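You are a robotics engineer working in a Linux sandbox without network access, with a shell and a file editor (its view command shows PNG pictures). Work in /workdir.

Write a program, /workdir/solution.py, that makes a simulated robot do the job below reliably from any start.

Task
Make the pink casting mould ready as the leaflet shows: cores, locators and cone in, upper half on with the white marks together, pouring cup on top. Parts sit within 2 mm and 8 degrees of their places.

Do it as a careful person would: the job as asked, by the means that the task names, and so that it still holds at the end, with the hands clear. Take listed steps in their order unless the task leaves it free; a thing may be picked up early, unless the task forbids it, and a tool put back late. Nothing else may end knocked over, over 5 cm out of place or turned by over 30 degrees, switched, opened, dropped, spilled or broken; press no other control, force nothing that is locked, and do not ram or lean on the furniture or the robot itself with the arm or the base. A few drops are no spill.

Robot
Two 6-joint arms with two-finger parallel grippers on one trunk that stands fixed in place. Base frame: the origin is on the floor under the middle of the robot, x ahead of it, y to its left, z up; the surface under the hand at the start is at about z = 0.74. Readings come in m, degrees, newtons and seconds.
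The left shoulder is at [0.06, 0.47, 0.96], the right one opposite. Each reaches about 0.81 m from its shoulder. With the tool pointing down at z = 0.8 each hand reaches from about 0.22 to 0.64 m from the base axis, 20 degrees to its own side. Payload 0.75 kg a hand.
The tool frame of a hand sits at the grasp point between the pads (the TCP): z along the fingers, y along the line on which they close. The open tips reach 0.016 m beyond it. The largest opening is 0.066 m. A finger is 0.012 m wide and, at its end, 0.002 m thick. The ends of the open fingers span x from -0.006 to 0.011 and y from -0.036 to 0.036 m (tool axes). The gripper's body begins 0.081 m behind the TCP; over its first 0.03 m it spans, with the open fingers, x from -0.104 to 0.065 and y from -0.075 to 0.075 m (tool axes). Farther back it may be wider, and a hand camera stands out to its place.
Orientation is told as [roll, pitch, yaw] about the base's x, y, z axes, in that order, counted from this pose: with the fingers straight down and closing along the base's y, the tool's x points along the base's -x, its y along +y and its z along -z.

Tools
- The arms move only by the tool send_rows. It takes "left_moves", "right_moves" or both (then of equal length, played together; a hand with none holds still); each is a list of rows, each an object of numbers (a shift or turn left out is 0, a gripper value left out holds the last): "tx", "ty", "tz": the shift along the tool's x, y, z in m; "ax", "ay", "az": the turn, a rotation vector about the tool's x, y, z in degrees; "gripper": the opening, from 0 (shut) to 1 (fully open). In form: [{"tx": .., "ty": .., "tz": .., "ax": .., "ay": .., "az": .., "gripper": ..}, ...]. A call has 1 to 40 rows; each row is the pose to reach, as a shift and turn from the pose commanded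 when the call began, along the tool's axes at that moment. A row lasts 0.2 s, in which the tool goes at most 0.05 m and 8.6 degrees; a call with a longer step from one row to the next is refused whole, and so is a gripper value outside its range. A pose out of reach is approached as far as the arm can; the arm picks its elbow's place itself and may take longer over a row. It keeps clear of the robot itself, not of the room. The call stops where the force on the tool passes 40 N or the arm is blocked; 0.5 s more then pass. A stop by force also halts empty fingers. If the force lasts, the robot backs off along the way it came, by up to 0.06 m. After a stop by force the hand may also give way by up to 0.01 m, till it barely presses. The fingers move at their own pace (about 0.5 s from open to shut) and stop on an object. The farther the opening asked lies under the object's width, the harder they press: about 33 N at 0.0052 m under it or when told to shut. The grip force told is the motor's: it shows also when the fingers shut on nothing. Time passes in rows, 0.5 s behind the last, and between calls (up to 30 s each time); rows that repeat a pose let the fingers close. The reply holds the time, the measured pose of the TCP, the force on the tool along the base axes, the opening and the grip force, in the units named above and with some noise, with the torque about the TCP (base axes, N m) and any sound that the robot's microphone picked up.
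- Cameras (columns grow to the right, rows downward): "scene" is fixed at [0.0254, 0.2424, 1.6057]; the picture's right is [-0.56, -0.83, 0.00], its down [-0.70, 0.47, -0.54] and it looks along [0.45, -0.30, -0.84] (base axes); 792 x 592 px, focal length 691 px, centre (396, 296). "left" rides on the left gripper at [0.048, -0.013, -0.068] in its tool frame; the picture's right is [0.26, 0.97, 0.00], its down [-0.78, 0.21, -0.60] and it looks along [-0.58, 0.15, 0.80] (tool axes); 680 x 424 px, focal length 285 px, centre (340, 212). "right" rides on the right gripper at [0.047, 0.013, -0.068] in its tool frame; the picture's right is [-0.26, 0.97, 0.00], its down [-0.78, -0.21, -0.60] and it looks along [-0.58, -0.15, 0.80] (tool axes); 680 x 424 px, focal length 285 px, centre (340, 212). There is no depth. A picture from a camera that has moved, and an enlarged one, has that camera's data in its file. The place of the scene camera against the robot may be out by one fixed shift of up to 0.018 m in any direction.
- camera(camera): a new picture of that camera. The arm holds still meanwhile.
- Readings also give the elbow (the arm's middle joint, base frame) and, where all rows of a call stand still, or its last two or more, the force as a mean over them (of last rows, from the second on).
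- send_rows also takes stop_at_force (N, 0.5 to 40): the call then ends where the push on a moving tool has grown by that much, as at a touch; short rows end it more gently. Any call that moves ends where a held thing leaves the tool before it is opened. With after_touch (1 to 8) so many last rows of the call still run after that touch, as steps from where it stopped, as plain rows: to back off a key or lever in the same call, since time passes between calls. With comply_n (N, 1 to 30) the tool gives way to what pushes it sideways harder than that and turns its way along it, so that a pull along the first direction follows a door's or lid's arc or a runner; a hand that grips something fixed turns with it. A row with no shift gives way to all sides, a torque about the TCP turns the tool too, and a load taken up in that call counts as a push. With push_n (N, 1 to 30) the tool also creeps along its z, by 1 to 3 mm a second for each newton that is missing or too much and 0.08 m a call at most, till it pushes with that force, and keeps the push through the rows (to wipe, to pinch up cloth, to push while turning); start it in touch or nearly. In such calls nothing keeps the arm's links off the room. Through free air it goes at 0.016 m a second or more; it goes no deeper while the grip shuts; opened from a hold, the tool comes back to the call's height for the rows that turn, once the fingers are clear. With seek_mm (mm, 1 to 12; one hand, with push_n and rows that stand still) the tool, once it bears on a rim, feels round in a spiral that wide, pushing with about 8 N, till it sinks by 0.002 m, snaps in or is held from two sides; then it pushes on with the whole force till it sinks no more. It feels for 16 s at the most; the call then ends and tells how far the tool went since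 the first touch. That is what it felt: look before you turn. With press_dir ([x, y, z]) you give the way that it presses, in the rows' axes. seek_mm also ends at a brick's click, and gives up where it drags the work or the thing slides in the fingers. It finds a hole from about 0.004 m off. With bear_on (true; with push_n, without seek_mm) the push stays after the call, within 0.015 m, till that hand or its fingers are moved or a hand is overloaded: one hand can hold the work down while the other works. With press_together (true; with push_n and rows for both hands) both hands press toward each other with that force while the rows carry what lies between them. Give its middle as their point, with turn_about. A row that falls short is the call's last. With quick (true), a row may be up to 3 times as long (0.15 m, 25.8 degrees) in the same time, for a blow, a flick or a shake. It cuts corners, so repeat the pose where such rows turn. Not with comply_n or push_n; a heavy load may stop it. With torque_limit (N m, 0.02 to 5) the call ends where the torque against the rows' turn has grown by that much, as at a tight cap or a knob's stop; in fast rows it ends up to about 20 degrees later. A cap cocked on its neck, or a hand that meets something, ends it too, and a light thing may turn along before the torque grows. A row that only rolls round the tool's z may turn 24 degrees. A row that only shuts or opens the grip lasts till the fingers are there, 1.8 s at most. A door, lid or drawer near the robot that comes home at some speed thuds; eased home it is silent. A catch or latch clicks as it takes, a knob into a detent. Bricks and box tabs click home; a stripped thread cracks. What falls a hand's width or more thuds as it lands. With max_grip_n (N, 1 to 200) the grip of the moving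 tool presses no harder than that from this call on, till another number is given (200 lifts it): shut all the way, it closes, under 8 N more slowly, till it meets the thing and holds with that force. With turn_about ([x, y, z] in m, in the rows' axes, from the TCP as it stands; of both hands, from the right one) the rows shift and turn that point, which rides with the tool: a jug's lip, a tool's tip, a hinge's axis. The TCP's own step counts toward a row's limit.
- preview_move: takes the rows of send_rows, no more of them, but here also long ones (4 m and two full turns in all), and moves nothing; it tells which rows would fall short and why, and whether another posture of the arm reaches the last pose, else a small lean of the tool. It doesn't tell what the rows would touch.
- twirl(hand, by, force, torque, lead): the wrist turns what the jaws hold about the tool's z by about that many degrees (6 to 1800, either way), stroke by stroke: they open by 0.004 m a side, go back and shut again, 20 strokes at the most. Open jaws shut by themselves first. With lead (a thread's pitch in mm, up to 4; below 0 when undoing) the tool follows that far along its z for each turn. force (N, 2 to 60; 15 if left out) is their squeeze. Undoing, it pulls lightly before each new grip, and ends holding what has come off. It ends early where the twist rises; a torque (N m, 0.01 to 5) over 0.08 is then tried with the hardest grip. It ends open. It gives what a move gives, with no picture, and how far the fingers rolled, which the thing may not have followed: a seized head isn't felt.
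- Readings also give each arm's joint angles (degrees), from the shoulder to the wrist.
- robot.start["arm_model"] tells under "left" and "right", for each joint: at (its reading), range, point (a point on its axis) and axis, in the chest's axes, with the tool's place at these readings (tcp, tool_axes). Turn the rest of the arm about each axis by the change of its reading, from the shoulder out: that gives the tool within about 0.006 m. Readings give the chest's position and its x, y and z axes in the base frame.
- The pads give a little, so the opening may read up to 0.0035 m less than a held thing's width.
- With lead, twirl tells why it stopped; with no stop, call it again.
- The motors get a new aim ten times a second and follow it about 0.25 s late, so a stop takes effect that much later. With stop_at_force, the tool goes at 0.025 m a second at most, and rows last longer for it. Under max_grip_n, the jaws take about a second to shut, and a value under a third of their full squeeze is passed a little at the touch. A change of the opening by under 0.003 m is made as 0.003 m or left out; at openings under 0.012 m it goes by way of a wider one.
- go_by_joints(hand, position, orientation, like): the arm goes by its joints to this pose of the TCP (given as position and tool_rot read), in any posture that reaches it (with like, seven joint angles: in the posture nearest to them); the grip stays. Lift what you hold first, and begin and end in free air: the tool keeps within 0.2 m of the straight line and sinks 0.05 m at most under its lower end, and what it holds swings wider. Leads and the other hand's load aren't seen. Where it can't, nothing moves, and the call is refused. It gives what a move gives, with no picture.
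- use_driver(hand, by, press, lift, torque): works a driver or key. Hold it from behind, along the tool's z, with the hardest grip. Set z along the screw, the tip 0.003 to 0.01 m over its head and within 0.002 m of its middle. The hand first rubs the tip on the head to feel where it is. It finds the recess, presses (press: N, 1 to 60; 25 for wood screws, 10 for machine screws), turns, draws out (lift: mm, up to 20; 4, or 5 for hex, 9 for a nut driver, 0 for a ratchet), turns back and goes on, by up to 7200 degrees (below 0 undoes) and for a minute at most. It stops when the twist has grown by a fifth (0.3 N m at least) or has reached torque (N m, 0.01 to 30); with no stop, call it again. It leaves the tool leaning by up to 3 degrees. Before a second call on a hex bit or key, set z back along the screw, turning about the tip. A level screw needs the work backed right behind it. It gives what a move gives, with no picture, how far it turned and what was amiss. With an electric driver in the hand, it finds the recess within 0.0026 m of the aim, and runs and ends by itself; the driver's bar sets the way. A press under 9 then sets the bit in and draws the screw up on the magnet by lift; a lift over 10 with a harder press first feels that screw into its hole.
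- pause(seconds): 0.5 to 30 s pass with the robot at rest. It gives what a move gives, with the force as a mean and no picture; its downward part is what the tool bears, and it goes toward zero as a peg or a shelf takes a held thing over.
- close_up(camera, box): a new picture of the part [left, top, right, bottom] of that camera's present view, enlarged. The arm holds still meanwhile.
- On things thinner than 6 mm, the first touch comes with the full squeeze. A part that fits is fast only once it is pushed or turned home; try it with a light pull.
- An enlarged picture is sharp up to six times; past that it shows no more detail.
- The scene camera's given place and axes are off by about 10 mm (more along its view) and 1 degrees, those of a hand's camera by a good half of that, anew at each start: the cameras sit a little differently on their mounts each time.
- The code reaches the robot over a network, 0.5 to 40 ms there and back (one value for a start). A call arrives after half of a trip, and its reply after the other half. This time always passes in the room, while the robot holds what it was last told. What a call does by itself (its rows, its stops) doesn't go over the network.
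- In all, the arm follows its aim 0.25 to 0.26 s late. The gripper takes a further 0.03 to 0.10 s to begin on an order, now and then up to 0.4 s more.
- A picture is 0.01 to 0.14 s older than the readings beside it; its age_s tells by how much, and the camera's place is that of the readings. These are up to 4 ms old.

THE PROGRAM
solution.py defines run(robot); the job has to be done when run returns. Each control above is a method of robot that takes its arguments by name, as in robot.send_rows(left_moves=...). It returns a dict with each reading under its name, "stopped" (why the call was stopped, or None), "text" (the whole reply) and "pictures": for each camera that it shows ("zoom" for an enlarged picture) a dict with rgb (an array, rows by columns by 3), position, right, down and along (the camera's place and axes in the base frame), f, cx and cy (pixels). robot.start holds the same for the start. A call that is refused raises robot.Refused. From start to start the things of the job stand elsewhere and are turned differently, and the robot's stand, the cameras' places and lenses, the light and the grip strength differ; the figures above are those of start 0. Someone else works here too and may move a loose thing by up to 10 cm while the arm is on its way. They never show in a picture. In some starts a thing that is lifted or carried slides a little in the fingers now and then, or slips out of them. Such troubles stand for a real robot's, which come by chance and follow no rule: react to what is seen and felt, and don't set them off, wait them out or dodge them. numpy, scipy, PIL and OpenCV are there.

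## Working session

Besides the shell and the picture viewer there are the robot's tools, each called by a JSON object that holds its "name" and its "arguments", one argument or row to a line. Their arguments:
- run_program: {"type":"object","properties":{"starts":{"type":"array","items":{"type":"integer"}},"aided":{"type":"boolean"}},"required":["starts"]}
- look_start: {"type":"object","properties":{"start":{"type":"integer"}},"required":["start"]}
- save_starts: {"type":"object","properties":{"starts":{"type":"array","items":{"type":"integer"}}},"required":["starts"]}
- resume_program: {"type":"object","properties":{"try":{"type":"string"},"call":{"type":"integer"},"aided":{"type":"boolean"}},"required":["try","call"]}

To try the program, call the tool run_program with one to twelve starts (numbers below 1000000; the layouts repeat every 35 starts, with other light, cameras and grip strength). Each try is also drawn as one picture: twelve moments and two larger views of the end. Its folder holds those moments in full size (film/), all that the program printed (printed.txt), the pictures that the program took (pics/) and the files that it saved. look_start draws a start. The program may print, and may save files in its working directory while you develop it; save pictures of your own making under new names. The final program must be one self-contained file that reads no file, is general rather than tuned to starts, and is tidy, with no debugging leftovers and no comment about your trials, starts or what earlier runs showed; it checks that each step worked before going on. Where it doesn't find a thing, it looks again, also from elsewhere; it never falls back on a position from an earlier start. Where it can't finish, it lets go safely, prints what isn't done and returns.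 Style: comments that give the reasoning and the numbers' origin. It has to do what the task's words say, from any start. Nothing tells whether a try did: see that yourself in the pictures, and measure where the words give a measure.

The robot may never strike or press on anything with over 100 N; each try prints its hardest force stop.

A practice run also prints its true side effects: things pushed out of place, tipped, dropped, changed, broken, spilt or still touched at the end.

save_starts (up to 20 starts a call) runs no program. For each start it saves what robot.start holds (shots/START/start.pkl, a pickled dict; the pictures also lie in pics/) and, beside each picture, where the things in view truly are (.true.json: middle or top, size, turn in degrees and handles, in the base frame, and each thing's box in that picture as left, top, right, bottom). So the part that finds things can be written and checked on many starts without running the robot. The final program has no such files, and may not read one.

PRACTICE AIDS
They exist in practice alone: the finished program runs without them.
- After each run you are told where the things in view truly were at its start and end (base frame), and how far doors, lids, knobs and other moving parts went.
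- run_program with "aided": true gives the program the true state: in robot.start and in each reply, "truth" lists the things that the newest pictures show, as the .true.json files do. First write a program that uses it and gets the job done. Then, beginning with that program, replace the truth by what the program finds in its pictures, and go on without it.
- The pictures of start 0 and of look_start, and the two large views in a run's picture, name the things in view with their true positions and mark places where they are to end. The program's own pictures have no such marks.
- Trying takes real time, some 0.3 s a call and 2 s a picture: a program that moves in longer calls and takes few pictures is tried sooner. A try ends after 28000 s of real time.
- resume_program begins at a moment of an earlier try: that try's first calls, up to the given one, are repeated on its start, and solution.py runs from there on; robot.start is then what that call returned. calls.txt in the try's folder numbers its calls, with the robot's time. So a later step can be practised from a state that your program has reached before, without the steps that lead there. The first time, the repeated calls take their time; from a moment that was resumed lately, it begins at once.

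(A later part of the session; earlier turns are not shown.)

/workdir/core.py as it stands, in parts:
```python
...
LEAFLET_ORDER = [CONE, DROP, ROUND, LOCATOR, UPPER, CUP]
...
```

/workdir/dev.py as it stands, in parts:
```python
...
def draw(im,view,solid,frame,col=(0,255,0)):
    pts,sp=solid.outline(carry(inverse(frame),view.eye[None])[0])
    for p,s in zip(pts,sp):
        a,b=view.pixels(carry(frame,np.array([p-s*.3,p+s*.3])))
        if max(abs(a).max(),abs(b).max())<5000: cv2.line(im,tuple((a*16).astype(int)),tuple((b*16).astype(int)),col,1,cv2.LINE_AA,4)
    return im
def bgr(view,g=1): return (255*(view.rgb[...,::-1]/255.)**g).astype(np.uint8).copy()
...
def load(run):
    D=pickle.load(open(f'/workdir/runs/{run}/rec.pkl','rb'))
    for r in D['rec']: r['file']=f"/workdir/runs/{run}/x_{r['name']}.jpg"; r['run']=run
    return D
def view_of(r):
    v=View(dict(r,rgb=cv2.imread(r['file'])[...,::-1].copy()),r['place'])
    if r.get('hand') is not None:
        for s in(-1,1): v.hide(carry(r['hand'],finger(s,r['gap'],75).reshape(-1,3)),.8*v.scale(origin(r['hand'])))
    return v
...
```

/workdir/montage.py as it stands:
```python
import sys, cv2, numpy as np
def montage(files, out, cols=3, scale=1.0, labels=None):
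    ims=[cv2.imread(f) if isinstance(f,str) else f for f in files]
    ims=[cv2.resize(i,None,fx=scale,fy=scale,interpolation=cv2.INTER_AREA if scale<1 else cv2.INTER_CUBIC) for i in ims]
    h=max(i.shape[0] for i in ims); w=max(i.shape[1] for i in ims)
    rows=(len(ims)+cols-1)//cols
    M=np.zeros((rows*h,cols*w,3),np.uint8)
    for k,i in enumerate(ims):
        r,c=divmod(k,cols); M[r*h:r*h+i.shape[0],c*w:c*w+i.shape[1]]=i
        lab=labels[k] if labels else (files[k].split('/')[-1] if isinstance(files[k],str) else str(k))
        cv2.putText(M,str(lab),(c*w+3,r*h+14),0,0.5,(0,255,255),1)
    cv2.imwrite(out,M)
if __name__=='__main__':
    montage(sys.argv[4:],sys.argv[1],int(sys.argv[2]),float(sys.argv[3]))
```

View /workdir/runs/012_start2/film.png

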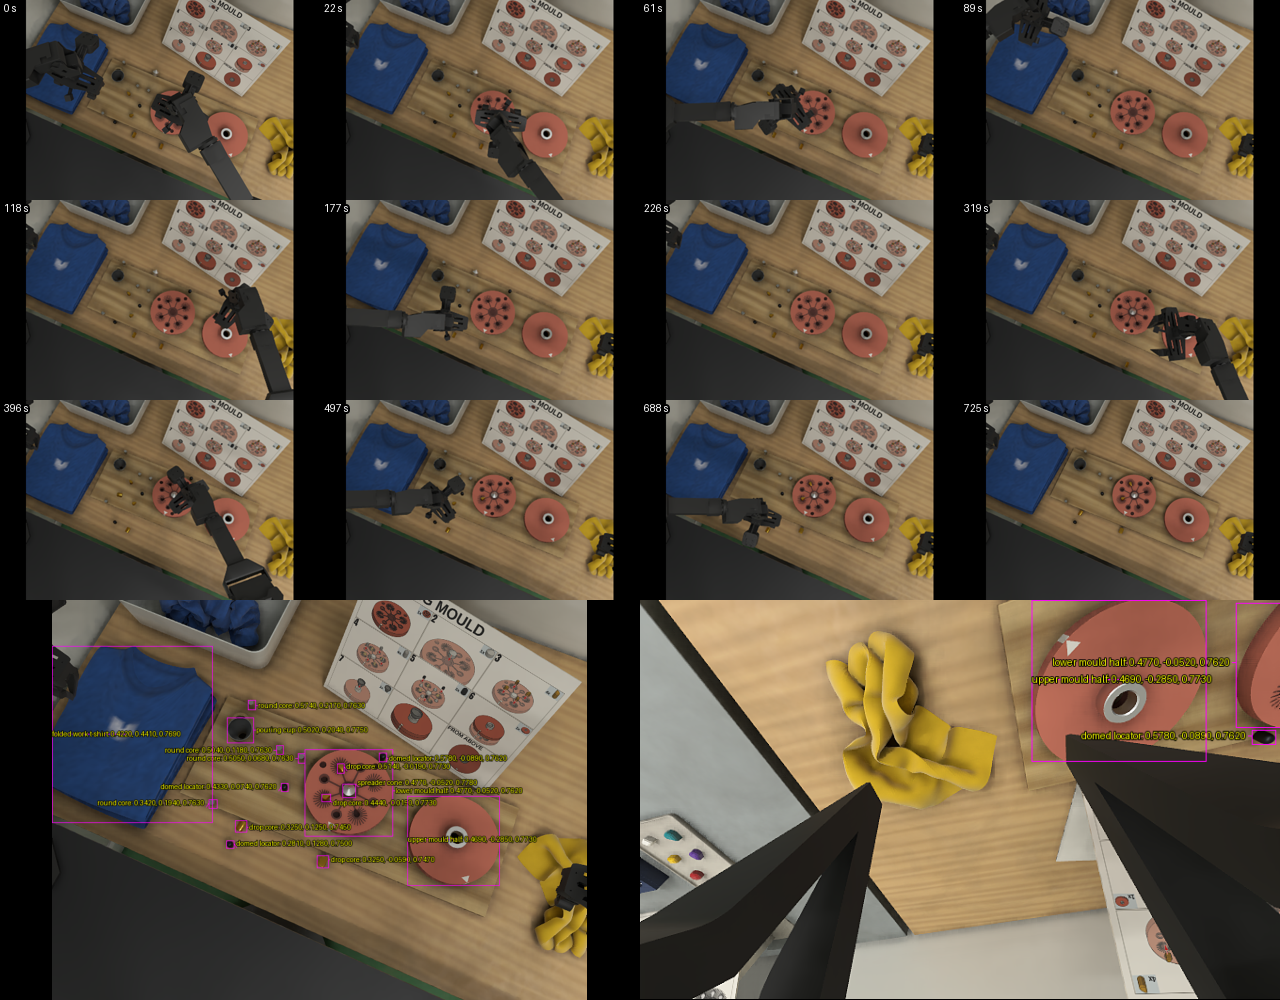

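```bash
cd /workdir; grep -v "learn\|examine" runs/012_start3/log.txt | cut -c1-150 | sed -n '19,215p' | grep -v "held"
```

```text
 136 missing {}
 136 PICK cone [542.  -5. 752.] lean 0 right tilt 30 camdown roll 0 width 26.0 PINCH
 140   confirm cone 0.65 True [ 0.4  0.6 -0.3  0.   0.   0. ] TRUE [-0.2 -0.7  0.3] t0
 142   settle [ 0.6 -0.5  0.6] -> [ 0.6 -0.5  0.6  0.3 -0.  -0.4] 0
 144   gap 24.5
 144 ASIDE cone
 144 SET DOWN cone [330. -70. 764.] lean 0 tilt 30
 150   at [ 0.1  0.3 -0.   0.2  0.   0.2]
 150 LOSE cone [330. -70. 764.] lean 0
 155   recognise cone [331. -70. 763.] lean 1 0.85 TRUE [-0.2  0.   0.5] t0
 155 PICK cone [331. -70. 764.] lean 0 right tilt 10 camdown roll 0 width 26.0 
 157   confirm cone 0.94 True [ 0.1 -0.2  0.1  0.   0.   0. ] TRUE [-0.3  0.2 -0.1] t0
 159   settle [-0.5 -0.1  0.7] -> [-0.5 -0.1  0.7  0.2  0.3  0. ] 0
 161   gap 24.2
 162 INSERT cone [ 0.  0. -6.] tilt 10 camdown
 169   settle [0.1 0.2 0.5] -> [ 0.1  0.2  0.5 -0.2  0.1  0. ] 0
 171   down [ 0.2  1.   3.8  4.7 -1.5  0.2] [-1.3, -2.7, 10.6]
 178   settle [-1.5 -2.  -4.1] -> [-1.2 -1.2 -0.6 -0.2  0.3 -0. ] 3
 180   down [-0.3 -0.3  0.2 -0.4  0.1 -0. ] [-0.7, -2.8, 5.2]
 184   seated cone True 1.00 1.00 1.3 1.6 TRUE [-0.2 -0.2  0. ] t0
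 184 PICK drop core [270.  63. 751.] lean 0 left tilt 0 camdown roll 0 width 12.6 
 189   confirm drop core 0.74 True [-0.7 -0.1  1.9 -0.  -0.   0.4] TRUE [ 2.3 -1.3 -1.9] t0
 192   settle [-0.3  2.3  0.7] -> [-0.3 -0.7  0.3 -0.   0.  -0.4] 1
 195 restate left [-0.  -1.4 -0.2  0.  -0.   0.2]
 196 LOSE drop core [270.  57. 762.] lean 1
 201   recognise drop core [263.  61. 751.] lean 1 0.74 TRUE [ 1.8 -0.6  0.2] t0
 201 PICK drop core [263.  61. 751.] lean 0 left tilt 0 camup roll 0 width 12.6 
 204   confirm drop core 0.72 True [-0.7  0.   2.   0.   0.  -1. ] TRUE [ 2.5 -0.6 -2. ] t0
 206   settle [ 0.5 -0.8  1.3] -> [ 0.5 -0.8  1.3 -0.2 -0.2  0.1] 0
 208   gap 11.5
 209 INSERT drop core [ 36.8 -36.8 -10. ] tilt 1 camdown
 216   settle [0.8 0.5 0.2] -> [ 0.2  0.3  0.3  0.4 -0.  -0.1] 1
 218   down [-0.3  0.1  1.5  0.3  0.3  0.6] [-0.3, 0.8, 6.2]
 222   seated drop core True 0.62 0.62 1.8 3.0 TRUE [ 1.8 -2.   0. ] t0
 222 PICK drop core [330. 162. 763.] lean 0 left tilt 0 camup roll -0 width 12.6 
 225   confirm drop core 0.75 True [ 0.8  1.2  1.4  0.   0.  -2. ] TRUE [ 1.  -0.9 -1.4] t0
 227   settle [-0.6 -0.6  1. ] -> [-0.6 -0.6  1.  -0.1  0.1  0.2] 0
 229   gap 11.5
 230 INSERT drop core [ 36.8  36.8 -10. ] tilt 1 camdown
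 237   settle [-0.4  0.6 -0.3] -> [ 0.1  0.3 -0.6  0.2  0.  -0.1] 1
 239   down [ 0.2 -0.1  0.1 -0.1 -0.2 -2.2] [0.5, -0.2, 11.5]
 243   seated drop core True 0.68 0.69 0.9 1.6 TRUE [2.  1.6 0. ] t0
 243 PICK drop core [300. 235. 763.] lean 0 left tilt 0 camup roll 0 width 12.6 
 246   confirm drop core 0.62 True [ 0.1  0.7  0.3 -0.  -0.  -2.8] TRUE [-1.  -2.7 -0.3] t0
 248   settle [-0.7  0.1  0.9] -> [-0.7  0.1  0.9 -0.   0.1  0.1] 0
 250   gap 11.5
 251 INSERT drop core [-36.8 -36.8 -10. ] tilt 0 camup
 259   settle [-1.2 -0.7  1.1] -> [-0.  -0.  -0.6 -0.  -0.2  0. ] 2
 261   down [-0.3 -0.  -0.2 -0.3 -0.1 -1.9] [-2.2, 1.9, 4.3]
 265   seated drop core True 0.44 0.46 1.3 4.4 TRUE [-1.8 -1.9  0. ] t0
 265 PICK drop core [549. 197. 751.] lean 0 left tilt 10 camup roll -0 width 14.4 
 268   confirm drop core 0.85 True [0.2 0.6 1.3 0.  0.  1.7] TRUE [ 1.6 -2.4 -1.3] t0
 270   settle [-0.5 -0.3  0.5] -> [-0.5 -0.3  0.5 -0.1 -0.   0.3] 0
 272   gap 11.5
 273 INSERT drop core [-36.8  36.8 -10. ] tilt 10 camup
 284   settle [-0.5 -0.2 -0.6] -> [-0.9  1.  -1.5 -0.1 -0.  -0. ] 3
 286   down [ 1.1 -0.8  9.1  5.4  1.6  1.1] [-9.6, 9.5, 8.0]
 292   settle [-0.   0.6  0.5] -> [ 0.2 -0.3  0.7 -0.  -0.   0.1] 2
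 294   down [ 0.5 -0.2  0.2 -0.4 -0.3  1.1] [1.5, 0.2, 8.8]
 298   seated drop core True 0.52 0.51 0.8 3.8 TRUE [-1.7  1.6  0. ] t0
 298 PICK round core [539.  34. 751.] lean 0 left tilt 20 camdown roll -0 width 14.0 
 301   confirm round core 0.75 True [-0.4 -0.1  0.3  0.   0.   0. ] TRUE [ 0.  -0.4 -0.3] t0
 303   settle [-0.3  0.4 -0.7] -> [-0.3  0.4 -0.7  0.1  0.2  0.1] 0
 305   gap 12.7
 306 INSERT round core [  0.  56. -10.] tilt 21 camdown
 312   settle [-0.1 -0.3 -0.4] -> [-0.1 -0.3 -0.4 -0.3 -0.1  0.3] 0
 314   down [ 1.1 -1.6  7.9  5.4  2.6  0.2] [-6.8, 7.5, 8.8]
 319   settle [0.3 0.2 0.8] -> [ 0.   0.1  0.3 -0.1 -0.2 -0.1] 1
 321   down [ 0.5 -0.3  2.  -0.1 -0.1 -0.1] [-4.2, 5.6, 4.8]
 325   seated round core True 0.78 0.77 1.4 2.1 TRUE [-0.1 -1.2  0. ] t0
 325 PICK round core [433. 162. 763.] lean 0 left tilt 0 camup roll -0 width 14.0 
 327   confirm round core 0.85 True [-0.2  1.2  0.1  0.   0.   0. ] TRUE [ 0.1 -1.1 -0.1] t0
 329   settle [-0.2 -0.4  0.3] -> [-0.2 -0.4  0.3  0.  -0.1  0.1] 0
 331   gap 12.7
 332 INSERT round core [ -0. -56. -10.] tilt 1 camdown
 339   settle [ 0.6 -0.9  1.3] -> [-0.2 -0.  -0.5 -0.2 -0.2  0. ] 1
 341   down [ 0.4 -0.4 -0.6  0.   0.   0. ] [-3.7, 2.6, 1.8]
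 345   seated round core True 0.85 0.85 0.4 1.3 TRUE [-0.2 -1.2  0. ] t0
 345 PICK round core [509. 253. 763.] lean 0 left tilt 0 camup roll 0 width 14.0 
 347   confirm round core 0.77 True [ 0.6  0.3 -0.3  0.   0.   0. ] TRUE [-0.1 -0.4  0.3] t0
 350   settle [-1.6 -0.4 -0.9] -> [-0.  -0.8  0.3  0.  -0.1 -0. ] 1
 352   gap 12.200000000000001
 353 INSERT round core [ 56.   0. -10.] tilt 1 camdown
 360   settle [-0.9  0.5 -0. ] -> [-0.2  0.4  0.1 -0.1  0.  -0. ] 1
 362   down [ 1.  -1.6  8.3 -0.6 -0.4 -0. ] [-1.8, 4.7, 10.4]
 367   settle [0.7 0.1 2.6] -> [-0.2  0.2  0.2  0.1 -0.1 -0.1] 1
 369   down [ 1.  -0.6  8.9 -0.3 -0.4 -0.1] [-4.7, 7.3, 11.5]
 375   settle [-0.3 -0.  -0.9] -> [ 0.   0.2  0.7  0.2 -0.  -0. ] 2
 377   down [ 0.9 -1.6  8.4 -0.2 -0.4 -0. ] [-1.8, 6.0, 12.1]
 384   settle [-0.8 -0.1  1.8] -> [-0.5  0.3 -0.1  0.4  0.1  0. ] 3
 386   down [ 0.5 -0.   0.6  0.2 -0.   0.1] [-1.3, 0.8, 2.7]
 390   seated round core True 0.81 0.81 1.1 2.1 TRUE [-0.  -1.2  0. ] t0
 390 PICK round core [416. 327. 763.] lean 0 left tilt 10 camdown roll 0 width 14.0 
 393   confirm round core 0.75 True [-0.2  1.1 -0.4  0.   0.   0. ] TRUE [ 0.2 -0.8  0.4] t0
 395   settle [ 0.4 -0.9  0.4] -> [ 0.4 -0.9  0.4 -0.1 -0.1 -0.2] 0
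 397   gap 12.200000000000001
 398 INSERT round core [-56.   0. -10.] tilt 11 camdown
 408   settle [-0.8  0.7 -0.7] -> [-0.3  0.4 -0.1  0.   0.1  0.1] 3
 410   down [-0.1  0.3 -0.4  0.  -0.2 -0.1] [-2.3, 2.1, 1.8]
 414   seated round core True 0.86 0.85 1.5 1.8 TRUE [-0.1 -1.1  0. ] t0
 414 PICK locator [509. -88. 762.] lean 0 right tilt 10 camdown roll 0 width 14.0 
 418   confirm locator 0.91 True [ 1.3 -0.2 -1.8  0.   0.   0. ] TRUE [-1.8 -0.5  1.8] t0
 422   settle [-0.2  0.8 -2.5] -> [-0.3  0.3 -1.4 -0.   0.1  0.2] 2
 424   gap 12.200000000000001
 425 INSERT locator [72.4 26.3 -6. ] tilt 10 camdown
 434   settle [-0.5  0.5 -1. ] -> [-0.3  0.8 -0.3  0.4  0.3  0.1] 3
 436   down [-0.2  1.6  5.7  0.5  0.2  0.1] [-3.0, -4.7, 10.7]
 443   settle [-0.4 -0.3 -2.2] -> [-0.4 -0.3 -1.   0.1  0.4  0. ] 3
 445   down [ 1.3  2.6 -3.3  0.   0.3 -0.1] [-0.3, -2.1, 4.9]
 449   seated locator False 0.99 0.99 3.4 6.1 TRUE [-0.4 -0.9  0. ] t0
 449 LOSE locator [338.   1. 776.] lean 0
 454   recognise locator [338.   2. 775.] lean 17 0.59 TRUE [-1.  -1.4  0.5] t0
 454 PICK locator [338.   2. 775.] lean 17 right tilt 7 camdown roll 0 width 14.0 
 457   confirm locator 0.70 True [ 5.6  1.1 -7.7 -3.2 -7.6 -2.9] TRUE [-5.3 -3.2  8.5] t0
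 461   settle [-2.3  2.2  7. ] -> [-1.8  2.9  6.5  0.3  0.4  0.6] 2
 463   gap 12.5
 464 INSERT locator [72.4 26.3 -6. ] tilt 10 camup
 473   settle [-1.6 -0.4 -0.5] -> [0.2 1.  1.6 0.3 0.3 0.2] 3
 475   down [-0.9  0.2  1.3  0.   0.2 -0. ] [1.5, 1.3, 1.4]
 479   seated locator True 0.33 0.39 1.3 10.7 TRUE [ 1.9 -2.9  2. ] t54
 479 PICK locator [381. 162. 762.] lean 0 left tilt 0 camup roll 0 width 14.0 
 483   confirm locator 0.96 True [ 0.2  1.3 -1.1  0.   0.   0. ] TRUE [-0.2 -1.4  1.1] t0
 486   settle [ 0.3 -1.6  1.5] -> [-0.2  0.2  0.1 -0.  -0.2  0.1] 1
 488   gap 12.5
 489 INSERT locator [-26.3 -72.4  -6. ] tilt 0 camdown
 498   settle [-1.3 -0.4  0.1] -> [-0.6  0.  -0.2  0.1  0.3  0.2] 3
 500   down [-0.6 -0.5  0.5 -0.2  0.1  0.2] [2.4, -1.5, 4.1]
 504   seated locator False 0.94 0.96 2.1 9.8 TRUE [ 0.1 -0.6  0. ] t0
 504 LOSE locator [436. 100. 777.] lean 0
 509   recognise locator [436. 100. 776.] lean 3 0.58 TRUE [ 0.3 -1.   0.4] t0
 509 PICK locator [471. 217. 762.] lean 0 left tilt 15 camdown roll 0 width 14.0 
 512   confirm locator 0.94 True [-0.3 -0.2 -1.   0.   0.   0. ] TRUE [0.5 0.1 1. ] t0
 514   settle [ 1.  -0.2  1. ] -> [ 1.  -0.2  1.  -0.3 -0.1 -0.1] 0
 516   gap 12.5
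 517 INSERT locator [-72.4  26.3  -6. ] tilt 15 camdown
 526   settle [0.4 0.3 1.8] -> [ 0.2  0.4  0.  -0.1  0.1 -0.1] 2
 528   down [ 2.7 -2.6 -2.9 -0.   0.1 -0.1] [-4.7, 5.3, 3.2]
 532   mould not seen
 537   seated cone True 0.82 0.82 0.3 0.3 TRUE [-0.8 -0.1  0. ] t0
 537   seated drop core True 0.69 0.68 0.6 1.2 TRUE [ 0.9 -1.9  0. ] t0
 537   seated drop core True 0.50 0.51 1.1 1.8 TRUE [0.9 1.7 0. ] t0
 537   seated drop core True 0.59 0.59 0.6 1.0 TRUE [-1.6 -1.8  0. ] t0
```

```bash
cd /workdir; cat > show.py <<'EOF'
"""show.py run n1 n2 ... : pictures with their fits"""
from dev import *
import sys
KIND={k.name:k for k in LEAFLET_ORDER}
def recs(run): return {r['name']:r for r in load(run)['rec']}
def pic(r,g=.8):
    v=view_of(r); im=bgr(v,g)
    for n,f in r['fits']: draw(im,v,KIND[n].solid,v.place@f)
    return im
if __name__=='__main__':
    R=recs(sys.argv[1]); N=[]
    for a in sys.argv[2:]:
        lo,hi=(a.split('-')*2)[:2]; N+=[n for n in R if int(lo)<=n<=int(hi)]
    c=2 if len(N)<=4 else 3 if len(N)<=9 else 4
    montage([pic(R[n]) for n in N],'v/m.png',c,{2:1,3:.8,4:.62}[c],[str(n) for n in N])
EOF
awk '$1>=414 && $1<=449' runs/012_start3/log.txt | cut -c1-140; grep -n "upper" runs/012_start3/log.txt | head -12 | cut -c1-160; python show.py 012_start3 418-449
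```

```text
 414   learn left [ 0.3 -0.5  0.   0.  -0.1  0.1] True
 414   seated round core True 0.86 0.85 1.5 1.8 TRUE [-0.1 -1.1  0. ] t0
 414 PICK locator [509. -88. 762.] lean 0 right tilt 10 camdown roll 0 width 14.0 
 418   confirm locator 0.91 True [ 1.3 -0.2 -1.8  0.   0.   0. ] TRUE [-1.8 -0.5  1.8] t0
 422   settle [-0.2  0.8 -2.5] -> [-0.3  0.3 -1.4 -0.   0.1  0.2] 2
 424   gap 12.200000000000001
 425   held 0.92 0.96 [ 0.9 -0.1 -1.3 -0.   0.   0. ] gap 12.2
 425 INSERT locator [72.4 26.3 -6. ] tilt 10 camdown
 427   learn right [-0.1 -1.3 -0.4  0.1  0.1  0.1] True
 429   held 0.86 0.86 [ 0.3  0.  -0.4 -0.   0.  -0. ] gap 12.2
 430   learn right [ 0.3 -0.3  0.3  0.2 -0.   0. ] True
 434   settle [-0.5  0.5 -1. ] -> [-0.3  0.8 -0.3  0.4  0.3  0.1] 3
 436   held 0.72 0.31 [-0.3 -0.1 -0.1  0.   0.   0. ] gap 12.2
 436   down [-0.2  1.6  5.7  0.5  0.2  0.1] [-3.0, -4.7, 10.7]
 438   held 0.75 0.75 [ 0.3  0.3 -0.1 -0.   0.   0. ] gap 12.2
 439   learn right [ 0.2 -0.2  0.5  0.   0.   0. ] True
 443   settle [-0.4 -0.3 -2.2] -> [-0.4 -0.3 -1.   0.1  0.4  0. ] 3
 445   held 0.85 0.85 [-2.5 -0.7  3.8  0.   0.  -0. ] gap 12.2
 445   down [ 1.3  2.6 -3.3  0.   0.3 -0.1] [-0.3, -2.1, 4.9]
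 449   learn right [ 0.1 -0.   0.3  0.1  0.  -0. ] True
 449   seated locator False 0.99 0.99 3.4 6.1 TRUE [-0.4 -0.9  0. ] t0
 449 LOSE locator [338.   1. 776.] lean 0
 449 examine [337.8   1.  776.2]
570: 928 PICK upper half [ 378. -193.  773.] lean 0 right tilt 10 camup roll -0 width 36.0 
571: 931   confirm upper half 0.60 True [ 0.7 -0.5 -1.   0.   0.   0. ] TRUE [-0.9  0.4  1. ] t0
573: 937 LOSE upper half [ 378. -193.  773.] lean 0
577: 950 PICK upper half [ 378. -193.  773.] lean 0 right tilt 10 camup roll -0 width 36.0 
578: 953   confirm upper half 0.60 True [-0.2 -0.  -0.4  0.   0.   0. ] TRUE [-0.9  0.6  0.4] t0
580: 960 LOSE upper half [ 378. -193.  773.] lean 0
584: 973 PICK upper half [ 379. -193.  773.] lean 0 right tilt 10 camup roll 0 width 36.0 
585: 976   confirm upper half 0.60 True [-0.1  0.2 -0.1  0.   0.   0. ] TRUE [-0.4  0.2  0.1] t0
587: 982 LOSE upper half [ 379. -193.  773.] lean 0
591: 995 PICK upper half [ 379. -193.  773.] lean 0 right tilt 10 camup roll 0 width 36.0 
592: 998   confirm upper half 0.60 True [ 0.3  0.3 -0.3  0.   0.   0. ] TRUE [-0.6  0.2  0.3] t0
594:1005 LOSE upper half [ 379. -193.  773.] lean 0
```

View /workdir/v/m.png

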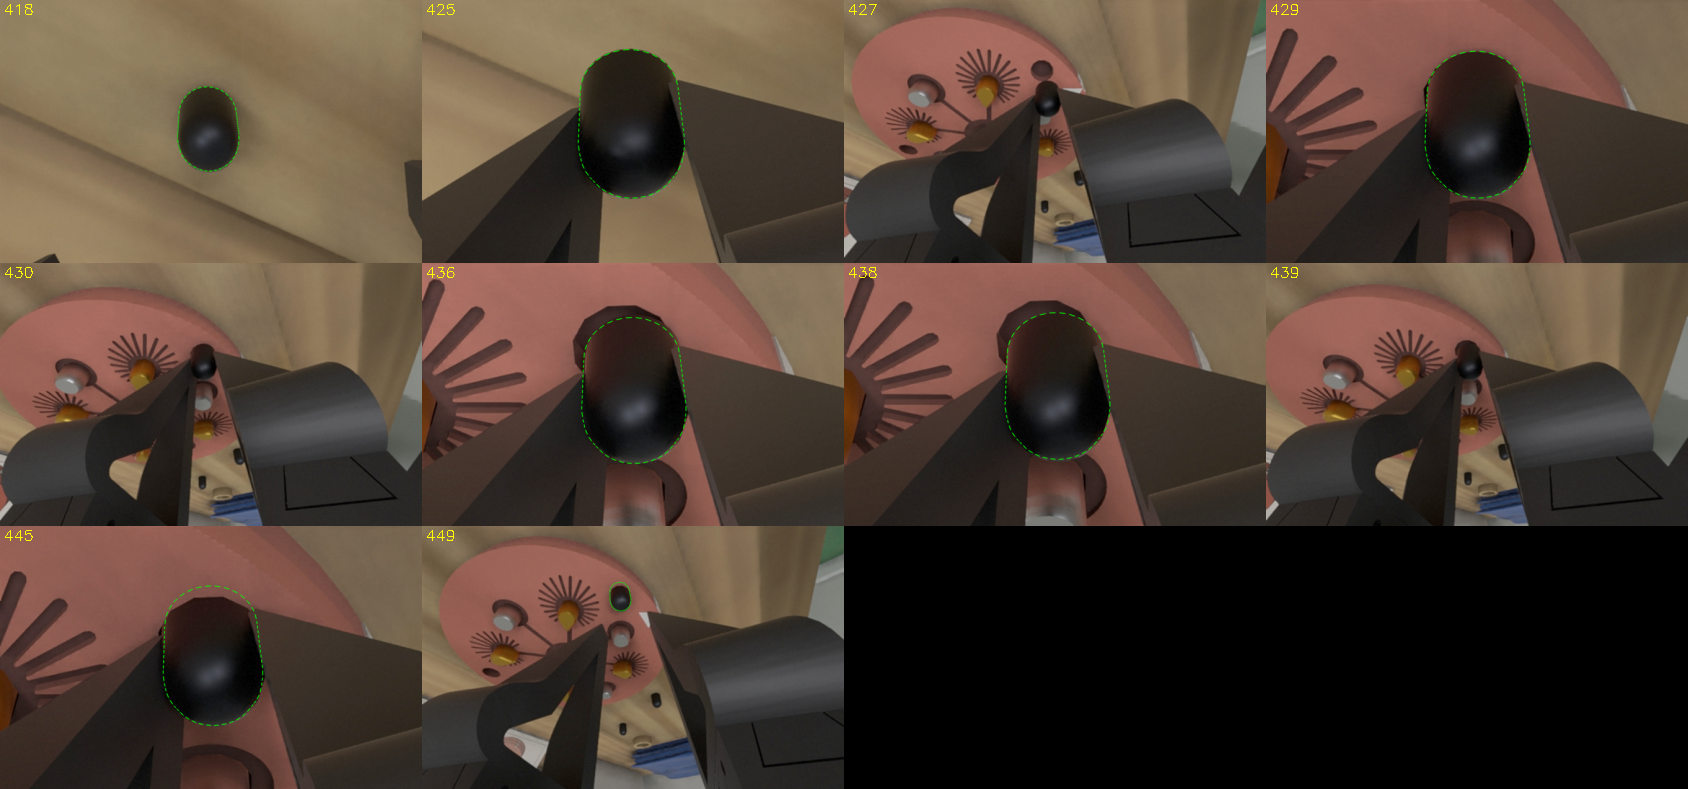

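```bash
cd /workdir; awk '$1>=532 && $1<=945' runs/012_start3/log.txt | grep -v "learn\|examine\|held\|settle\|seated [cdr].*True" | cut -c1-130 | head -90;  awk '$1>=928 && $1<=950' runs/012_start3/log.txt | cut -c1-130
```

```text
 532   mould not seen
 537   seated locator False 0.36 0.46 3.4 9.3 TRUE [ 1.5 -2.8  2. ] t54
 537   seated locator True 0.95 0.95 1.0 1.3 TRUE [-0.2 -0.4  0. ] t0
 537   seated locator True 0.96 0.95 0.7 1.0 TRUE [-1.2 -0.7  0. ] t0
 537 LOSE locator [338.   1. 776.] lean 0
 542   recognise locator [340.  -2. 778.] lean 50 0.51 TRUE [-1.  -0.3  0.1] t54
 542 PICK locator [340.  -2. 778.] lean 50 right tilt 20 camdown roll 0 width 14.0 
 547   confirm locator 0.82 True [-1.1  2.  -1.3 -3.4  9.9 -7. ] TRUE [-0.3 -1.9  1.9] t54
 552   gap 12.5
 553 INSERT locator [72.4 26.3 -6. ] tilt 30 camup
 563   down [1.1 1.4 5.5 0.6 0.  0.1] [-1.2, -5.3, 9.5]
 570   down [-0.2 -0.1 -1.5  0.1  0.2 -0.3] [-0.1, -0.9, 1.3]
 574   seated locator False 0.87 0.99 2.6 13.1 TRUE [0.1 0.2 0. ] t0
 574 LOSE locator [337.   1. 776.] lean 0
 579   recognise locator [336.   2. 780.] lean 20 0.47 TRUE [ 1.2 -0.4 -3.6] t0
 579 PICK locator [336.   2. 780.] lean 20 right tilt 10 camup roll -0 width 14.0 
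 582   confirm locator 0.49 True [-0.4 -0.5  0.9 -1.7 -5.   2.2] TRUE [ 2.5 -0.1 -4.2] t0
 588 restate right [ 0.1 -1.8  0.  -0.1 -0.  -0.1]
 589 LOSE locator [338.   6. 762.] lean 26
 594   recognise locator [336.   1. 780.] lean 23 0.50 TRUE [ 1.6 -0.2 -3.9] t0
 594 PICK locator [336.   1. 780.] lean 23 right tilt 13 camup roll 0 width 14.0 
 597   confirm locator 0.40 True [-2.8  1.7 -4.3  1.3  1.3  7.2] TRUE [ 4.2 -1.2  0.3] t0
 601   gap 12.5
 602 INSERT locator [72.4 26.3 -6. ] tilt 22 camup
 613   down [ 1.5 -0.3  1.1 -0.1 -0.2 -0.1] [-2.6, -5.8, 3.1]
 617   seated locator True 0.50 0.44 1.5 4.3 TRUE [-3.9  1.1  2. ] t43
 622   seated locator True 0.91 0.91 1.1 1.5 TRUE [ 0.6 -0.3  0. ] t0
 622   seated locator True 0.89 0.89 1.0 1.1 TRUE [-0.2 -0.5  0. ] t0
 622   seated locator False 0.53 0.54 4.9 5.6 TRUE [-3.5  1.1  2. ] t43
 622 LOSE locator [337.   1. 776.] lean 0
 627   recognise locator [333.   2. 778.] lean 46 0.57 TRUE [0.5 0.3 0.2] t43
 627 PICK locator [333.   2. 778.] lean 46 right tilt 21 camdown roll 0 width 14.0 
 630   confirm locator 0.85 True [ 1.   0.3 -1.2 -0.8  3.5  3.9] TRUE [-0.8  0.4  1. ] t43
 635   gap 12.7
 636 INSERT locator [72.4 26.3 -6. ] tilt 25 camup
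 648   down [-0.1  0.  -1.6  0.1 -0.1  0.1] [0.2, 1.0, 3.0]
 652   seated locator False 0.88 0.99 4.6 13.2 TRUE [0.6 1.1 0. ] t0
 652 LOSE locator [337.   2. 776.] lean 0
 657   recognise locator [337.   2. 776.] lean 17 0.56 TRUE [ 0.2 -0.2  0.2] t0
 657 PICK locator [337.   2. 776.] lean 17 right tilt 7 camdown roll 0 width 14.0 
 659   confirm locator 0.71 True [-0.1 -0.8 -0.5 -5.6  0.8  3.6] TRUE [ 0.1 -0.3  0.5] t0
 663   gap 12.5
 664 INSERT locator [72.4 26.3 -6. ] tilt 3 camdown
 675   down [ 0.1 -0.6  5.6  0.1 -0.3  0. ] [-1.1, -3.1, 7.7]
 682   down [ 1.2  2.2 -3.  -0.1 -0.1  0. ] [-2.2, -4.1, 0.7]
 686   seated locator False 0.97 0.99 3.1 8.6 TRUE [0.7 1.1 0. ] t0
 686 LOSE locator [337.   1. 776.] lean 0
 691   recognise locator [336.   3. 779.] lean 27 0.46 TRUE [ 1.4 -0.9 -3.4] t0
 691 PICK locator [336.   3. 779.] lean 27 left tilt 12 camdown roll 0 width 14.0 
 696   confirm locator 0.65 True [ 4.8 -1.7 -5.4  1.5 -5.5  5.7] TRUE [-2.2  1.4  2.3] t0
 702   gap 12.7
 703 INSERT locator [72.4 26.3 -6. ] tilt 23 camup
 713   down [ 0.1 -0.1  5.7  0.   0.1 -0. ] [-0.7, 2.5, 3.9]
 721   down [-0.3 -1.   0.1 -0.7 -0.4 -0.2] [-0.6, 1.3, 3.5]
 725   seated locator False 0.63 0.72 3.8 4.7 TRUE [1.5 4.  2. ] t39
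 725 LOSE locator [337.   1. 776.] lean 0
 730   recognise locator [339.   4. 778.] lean 37 0.66 TRUE [-0.5  0.9 -0.2] t39
 730 PICK locator [339.   4. 778.] lean 37 left tilt 17 camup roll -0 width 14.0 
 733   confirm locator 0.87 True [-0.7 -0.2 -0.9 -2.6  5.3  0.5] TRUE [-0.4  0.7  1.2] t39
 739   gap 12.7
 740 INSERT locator [72.4 26.3 -6. ] tilt 19 camdown
 748   down [-1.6 -0.2 -0.  -2.5  8.3  0.7] [0.8, -0.9, 3.4]
 752   seated locator False 1.00 1.00 2.4 3.1 TRUE [-0.8  0.9  0. ] t0
 752 LOSE locator [337.   1. 776.] lean 0
 757   recognise locator [338.   2. 776.] lean 16 0.56 TRUE [-1.5  0.   0.4] t0
 757 PICK locator [338.   2. 776.] lean 16 right tilt 6 camdown roll 0 width 14.0 
 762   confirm locator 0.75 True [ -0.6  -1.5  -2.9  -4.    7.9 -17.2] TRUE [-1.9  0.3  3. ] t0
 768   gap 12.5
 769 INSERT locator [72.4 26.3 -6. ] tilt 2 camup
 780   down [ 2.2  0.1  1.6 -1.9  0.6 -0.2] [1.2, 1.9, 8.9]
 784   seated locator True 0.42 0.50 1.6 5.4 TRUE [2.3 3.9 2. ] t51
 789   seated drop core False 0.47 0.47 2.5 2.8 TRUE [ 1.5 -1.   0. ] t0
 789   seated locator True 0.89 0.90 1.3 1.3 TRUE [ 0.3 -0.3  0. ] t0
 789   seated locator True 0.92 0.92 1.1 1.2 TRUE [-0.3 -0.4  0. ] t0
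 789   seated locator False 0.40 0.35 4.3 4.6 TRUE [2.4 3.9 2. ] t51
 789 LOSE drop core [373.  64. 773.] lean 0
 794   recognise drop core [374.  64. 773.] lean 3 0.46 TRUE [ 0.5 -0.9  0.3] t0
 794 LOSE locator [337.   1. 776.] lean 0
 798   recognise locator [340.   5. 778.] lean 51 0.65 TRUE [-0.8  0.4  0.5] t51
 798 PICK locator [340.   5. 778.] lean 51 left tilt 11 camup roll -0 width 14.0 
 801   confirm locator 0.75 True [-0.3 -0.2 -0.3 -1.8  0.7  0.7] TRUE [-0.5  0.3  1. ] t51
 806   gap 12.5
 807 INSERT locator [72.4 26.3 -6. ] tilt 35 camdown
 816   down [-1.5 -0.8  1.2 -0.1 -0.1  0. ] [-2.4, 1.1, 4.6]
 820   seated locator False 1.00 1.00 2.3 6.4 TRUE [-0.9  0.9  0. ] t0
 820 LOSE locator [337.   2. 776.] lean 0
 825   recognise locator [338.   2. 776.] lean 15 0.54 TRUE [-1.2 -0.2  0. ] t0
 825 PICK locator [338.   2. 776.] lean 15 right tilt 10 camdown roll 0 width 14.0 
 830   confirm locator 0.77 True [  0.1  -0.9  -2.2  -3.7   3.9 -19.3] TRUE [-1.5 -0.4  2. ] t0
 834   gap 12.5
 928   learn right [-0.3 -1.  -0.1 -0.1 -0.1  0. ] True
 928   seated cone True 0.85 0.85 0.5 0.4 TRUE [-0.2  0.   0. ] t0
 928   seated drop core True 0.52 0.52 0.9 1.3 TRUE [1.8 2.6 0. ] t0
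 928   seated drop core True 0.36 0.36 1.4 3.2 TRUE [-1.2 -1.6  0. ] t0
 928   seated drop core True 0.49 0.49 1.3 1.6 TRUE [-1.7  2.   0. ] t0
 928   seated round core True 0.68 0.69 0.8 1.6 TRUE [-0.9  0.   0. ] t0
 928   seated round core True 0.65 0.66 0.6 0.8 TRUE [0.5 0.  0. ] t0
 928   seated round core True 0.74 0.74 0.3 0.3 TRUE [-0.2  0.7  0. ] t0
 928   seated round core True 0.62 0.63 0.7 0.9 TRUE [-0.2  0.3  0. ] t0
 928   seated locator True 0.89 0.89 1.2 1.1 TRUE [ 0.1 -0.2  0. ] t0
 928   seated locator True 0.88 0.89 1.2 1.4 TRUE [-0.4 -0.3  0. ] t0
 928   seated drop core True 0.49 0.49 1.4 1.6 TRUE [ 1.4 -1.   0. ] t0
 928   seated locator True 0.89 0.90 1.2 1.6 TRUE [0.3 0.9 0. ] t0
 928 PICK upper half [ 378. -193.  773.] lean 0 right tilt 10 camup roll -0 width 36.0 
 931   confirm upper half 0.60 True [ 0.7 -0.5 -1.   0.   0.   0. ] TRUE [-0.9  0.4  1. ] t0
 933   settle [ 0.3 -0.6  1.5] -> [ 0.3 -0.6  1.5  0.  -0.3  0.1] 0
 937 LOSE upper half [ 378. -193.  773.] lean 0
 937 survey 4 ()
 950 missing {}
 950   gap 66.0
 950 PICK upper half [ 378. -193.  773.] lean 0 right tilt 10 camup roll -0 width 36.0 
```

```bash
cd /workdir && ls && wc -l src/*.py && cat build.py && cat exp/dbg.py
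```

```text
build.py
cal1.py
cal2.py
cal3.py
core.py
dev.py
exp
fing.py
geo1.py
lead1.py
lib.py
montage.py
pics
runs
shots
show.py
shp.py
solution.py
src
start0
sv.py
t1.py
t2.py
t3.py
t4.py
trk.py
truth.py
v
  168 src/a_geometry.py
  153 src/b_shapes.py
  332 src/c_vision.py
  144 src/c_wparts.py
  257 src/d_arm.py
  232 src/e_space.py
  171 src/f_plan.py
  280 src/g_scene.py
  292 src/h_job.py
 2029 total
"""build.py [experiment.py]: joins src/*.py into core.py, and with the job (or an experiment) into solution.py"""
import sys, glob
files=sorted(glob.glob('/workdir/src/*.py'))
core=''.join(open(f).read() for f in files)
open('/workdir/core.py','w').write(core)
open('/workdir/solution.py','w').write(core+''.join('\n\n'+open(f).read() for f in sys.argv[1:]))
import pickle, time, traceback, functools
np.set_printoptions(precision=1,suppress=True,linewidth=200)
REC=[]; MOVES=[]; G=dict(n=0,truth=[],off=np.zeros(3)); LOG=open('log.txt','w',buffering=1)
KN={'drop core':DROP,'round core':ROUND,'domed locator':LOCATOR,'spreader cone':CONE,'upper mould half':UPPER,'pouring cup':CUP}
def log(*a): print('%4d'%G['n'],*a,file=LOG)
def say(*a): log(*a); print(G['n'],*a)
class Spy:
    def __init__(s,r): s.r=r; s.start=r.start; s.Refused=r.Refused
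    def __getattr__(s,n):
        f=getattr(s.r,n)
        def g(**k):
            try: r=f(**k)
            except s.r.Refused as e: say('REFUSED',n,e); raise
            G['n']+=1
            if r.get('stopped'): say('STOPPED',n,r['stopped'])
            extra=[l for l in r.get('text','').split('\n') if n in('send_rows','go_by_joints') and not l.startswith(('clock','left_','right_','chest','left joints allow','right joints allow'))]
            if extra: log('TEXT',extra)
            if 'truth' in r and r.get('pictures'): G['truth']=r['truth']
            return r
        return g
def wrap(owner,name):
    def deco(f):
        old=getattr(owner,name) if owner else globals()[name]
        def new(*a,**k): return f(old,*a,**k)
        setattr(owner,name,new) if owner else globals().__setitem__(name,new)
    return deco
def true_of(part):
    T=[t for t in G['truth'] if KN.get(t['name']) is part.kind]
    for t in G['truth']:
        if t['name']=='lower mould half' and 'offset' not in G and G['job'].scene.bench.board is not None: G['offset']=origin(G['job'].scene.mould)-np.array(t['centre'])*1000-[0,0,10]
    if not T: return ''
    t=min(T,key=lambda t:length(np.array(t['centre'])*1000-part.middle))
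    return 'TRUE %s t%s'%(np.array(t['centre'])*1000+G.get('offset',0)-part.middle,t['tilt'])
def desc(p): return '%s %s lean %.0f'%(p.kind.name,p.middle.round(),lean(p.frame))
@wrap(Arm,'picture')
def _(old,s,*a):
    v=old(s,*a); n=G['n']; cv2.imwrite(f'x_{n}.jpg',v.rgb[...,::-1],[cv2.IMWRITE_JPEG_QUALITY,95,cv2.IMWRITE_JPEG_SAMPLING_FACTOR,cv2.IMWRITE_JPEG_SAMPLING_FACTOR_444])
    REC.append(dict(name=n,f=v.focal,cx=v.middle[0]+.5,cy=v.middle[1]+.5,place=v.place,hand=s.hand,gap=s.gap,side=s.side,angles=s.angles,truth=G['truth'],fits=[],mould=s.calibration.mould())); v.rec=REC[-1]; return v
@wrap(Arm,'follow')
def _(old,s,path,*a,**k):
    b=s.angles; old(s,path,*a,**k); MOVES.append(dict(n=G['n'],side=s.side,before=b,goal=path[-1],aim=s.aim,got=s.angles,way=s.way,load=s.load,force=s.reply[s.side+'_wrist_force'],free=k.get('free',True)))
@wrap(Arm,'restate_aim')
def _(old,s): (say if G['n']>2 else log)('restate',s.side,s.aim-s.angles); old(s)
@wrap(Arm,'find_mount')
def _(old,s): r=old(s); log('mount',s.side,'%.2f'%r[0],step_between(usual_mount(s.side),r[1])); return r
@wrap(Calibration,'learn')
def _(old,s,side,angles,m,sp):
    e=step_between(s.mould(),m); r=old(s,side,angles,m,sp); (log if r else say)('  learn',side,e,r); return r
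@wrap(Scene,'sight_mould')
def _(old,s,a,v):
    r=old(s,a,v); v.rec['seen']=r if r is None else inverse(v.place)@r
    if r is None: log('  mould not seen')
    return r
@wrap(Scene,'survey')
def _(old,s,p,*a):
    (say if s.bench.board is not None else log)('survey',len(p),a); old(s,p,*a); m={k.name:s.missing(k) for k in LEAFLET_ORDER if s.missing(k)}; (say if m else log)('missing',m)
    if 'scene' not in G: G['scene']=1; pickle.dump((s.calibration.state,s.bench.fixed.astype(np.float16),np.packbits(s.bench.bare),s.bench.board,[(p.kind.name,p.frame) for p in s.loose]),open('scene.pkl','wb'))
@wrap(Scene,'examine')
def _(old,s,p): log('examine',p); old(s,p)
@wrap(None,'recognise')
def _(old,P,p):
    r=old(P,p); log('  recognise',r[0] and desc(Part(*r[:2])),'%.2f'%r[2],r[0] and true_of(Part(*r[:2])))
    for q in P:
        if r[0]: q.view.rec['fits'].append((r[0].name,inverse(q.view.place)@r[1]))
    return r
@wrap(None,'fit_solid')
def _(old,solid,frame,views,*a):
    r=old(solid,frame,views,*a); G.setdefault('fits',[]).append((r,frame,views)); del G['fits'][:-3]; return r
def note_fit(kind,frame,view): view.rec['fits'].append((kind.name,inverse(view.place)@frame))
@wrap(Scene,'confirm')
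def _(old,s,a,p):
    r=old(s,a,p); (f,sc),_,V=G['fits'][-1]; note_fit(p.kind,f,V[0]); (log if r else say)('  confirm',p.kind.name,'%.2f'%sc,r is not None,step_between(p.frame,f),true_of(Part(p.kind,f))); return r
@wrap(Scene,'lose')
def _(old,s,p): say('LOSE',desc(p)); old(s,p)
@wrap(Job,'pick')
def _(old,s,p,h):
    log('PICK',desc(p),s.arm.side,'tilt %.0f'%(180-lean(h)),'camdown' if h[2,0]<0 else 'camup','roll %.0f'%np.degrees(np.arcsin(h[2,1])),'width %.1f'%s.width,'PINCH' if s.stages is None else ''); old(s,p,h); log('  gap',s.arm.gap)
@wrap(Job,'see_held')
def _(old,s,*a):
    b=s.held; r=old(s,*a); m=shift_to(b.kind.middle); note_fit(b.kind,s.arm.hand@s.held.frame,G['fits'][-1][2][0])
    log('  held %.2f %.2f'%(G['fits'][-2][0][1],G['fits'][-1][0][1]),step_between(b.frame@m,s.held.frame@m),'gap %.1f'%s.arm.gap); return r
@wrap(Job,'set_down')
def _(old,s,g): log('SET DOWN',desc(Part(s.held.kind,g)),'tilt %.0f'%(180-lean(s.hand_for(g,0)))); r=old(s,g); log('  at',step_between(g,r.frame)); return r
@wrap(Job,'set_aside')
def _(old,s): say('ASIDE',s.held.kind.name); return old(s)
@wrap(Job,'insert')
def _(old,s,seat):
    h=s.hand_for(s.scene.mould@seat,0); log('INSERT',s.held.kind.name,origin(seat),'tilt %.0f'%(180-lean(h)),'camdown' if h[2,0]<0 else 'camup'); G['tries']=0; k=s.held.kind; old(s,seat); G.setdefault('all',[]).append(k.name[0]+str(G['tries']))
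@wrap(Job,'height_over')
def _(old,s,g): G['tries']+=1; log('  down',step_between(g,s.arm.hand@s.held.frame),s.arm.reply[s.arm.side+'_wrist_force']); return old(s,g)
@wrap(Arm,'settle')
def _(old,s,h,*a): e=step_between(h,s.hand); n=G['n']; old(s,h,*a); log('  settle',e[:3],'->',step_between(h,s.hand),G['n']-n)
@wrap(None,'is_seated')
def _(old,p,V):
    r=old(p,V); (a,_,_),(b,_,_)=G['fits'][-2:]
    for v in V: note_fit(p.kind,a[0],v)
    (log if r else say)('  seated',p.kind.name,r,'%.2f %.2f'%(a[1],b[1]),'%.1f %.1f'%(p.misfit(a[0]),p.misfit(b[0])),true_of(p.carried_by(G['job'].scene.mould))); return r
@wrap(Job,'__init__')
def _(old,s,r): G['job']=s; old(s,r)
@wrap(None,'run')
def _(old,robot):
    t=time.time(); c=time.process_time()
    try: old(Spy(robot))
    except Exception: say(traceback.format_exc())
    pickle.dump(dict(rec=REC,moves=MOVES),open('rec.pkl','wb'))
    say('END %.0fs cpu %.0fs pics %d'%(time.time()-t,time.process_time()-c,len(REC)),*G.get('all',[]))
```

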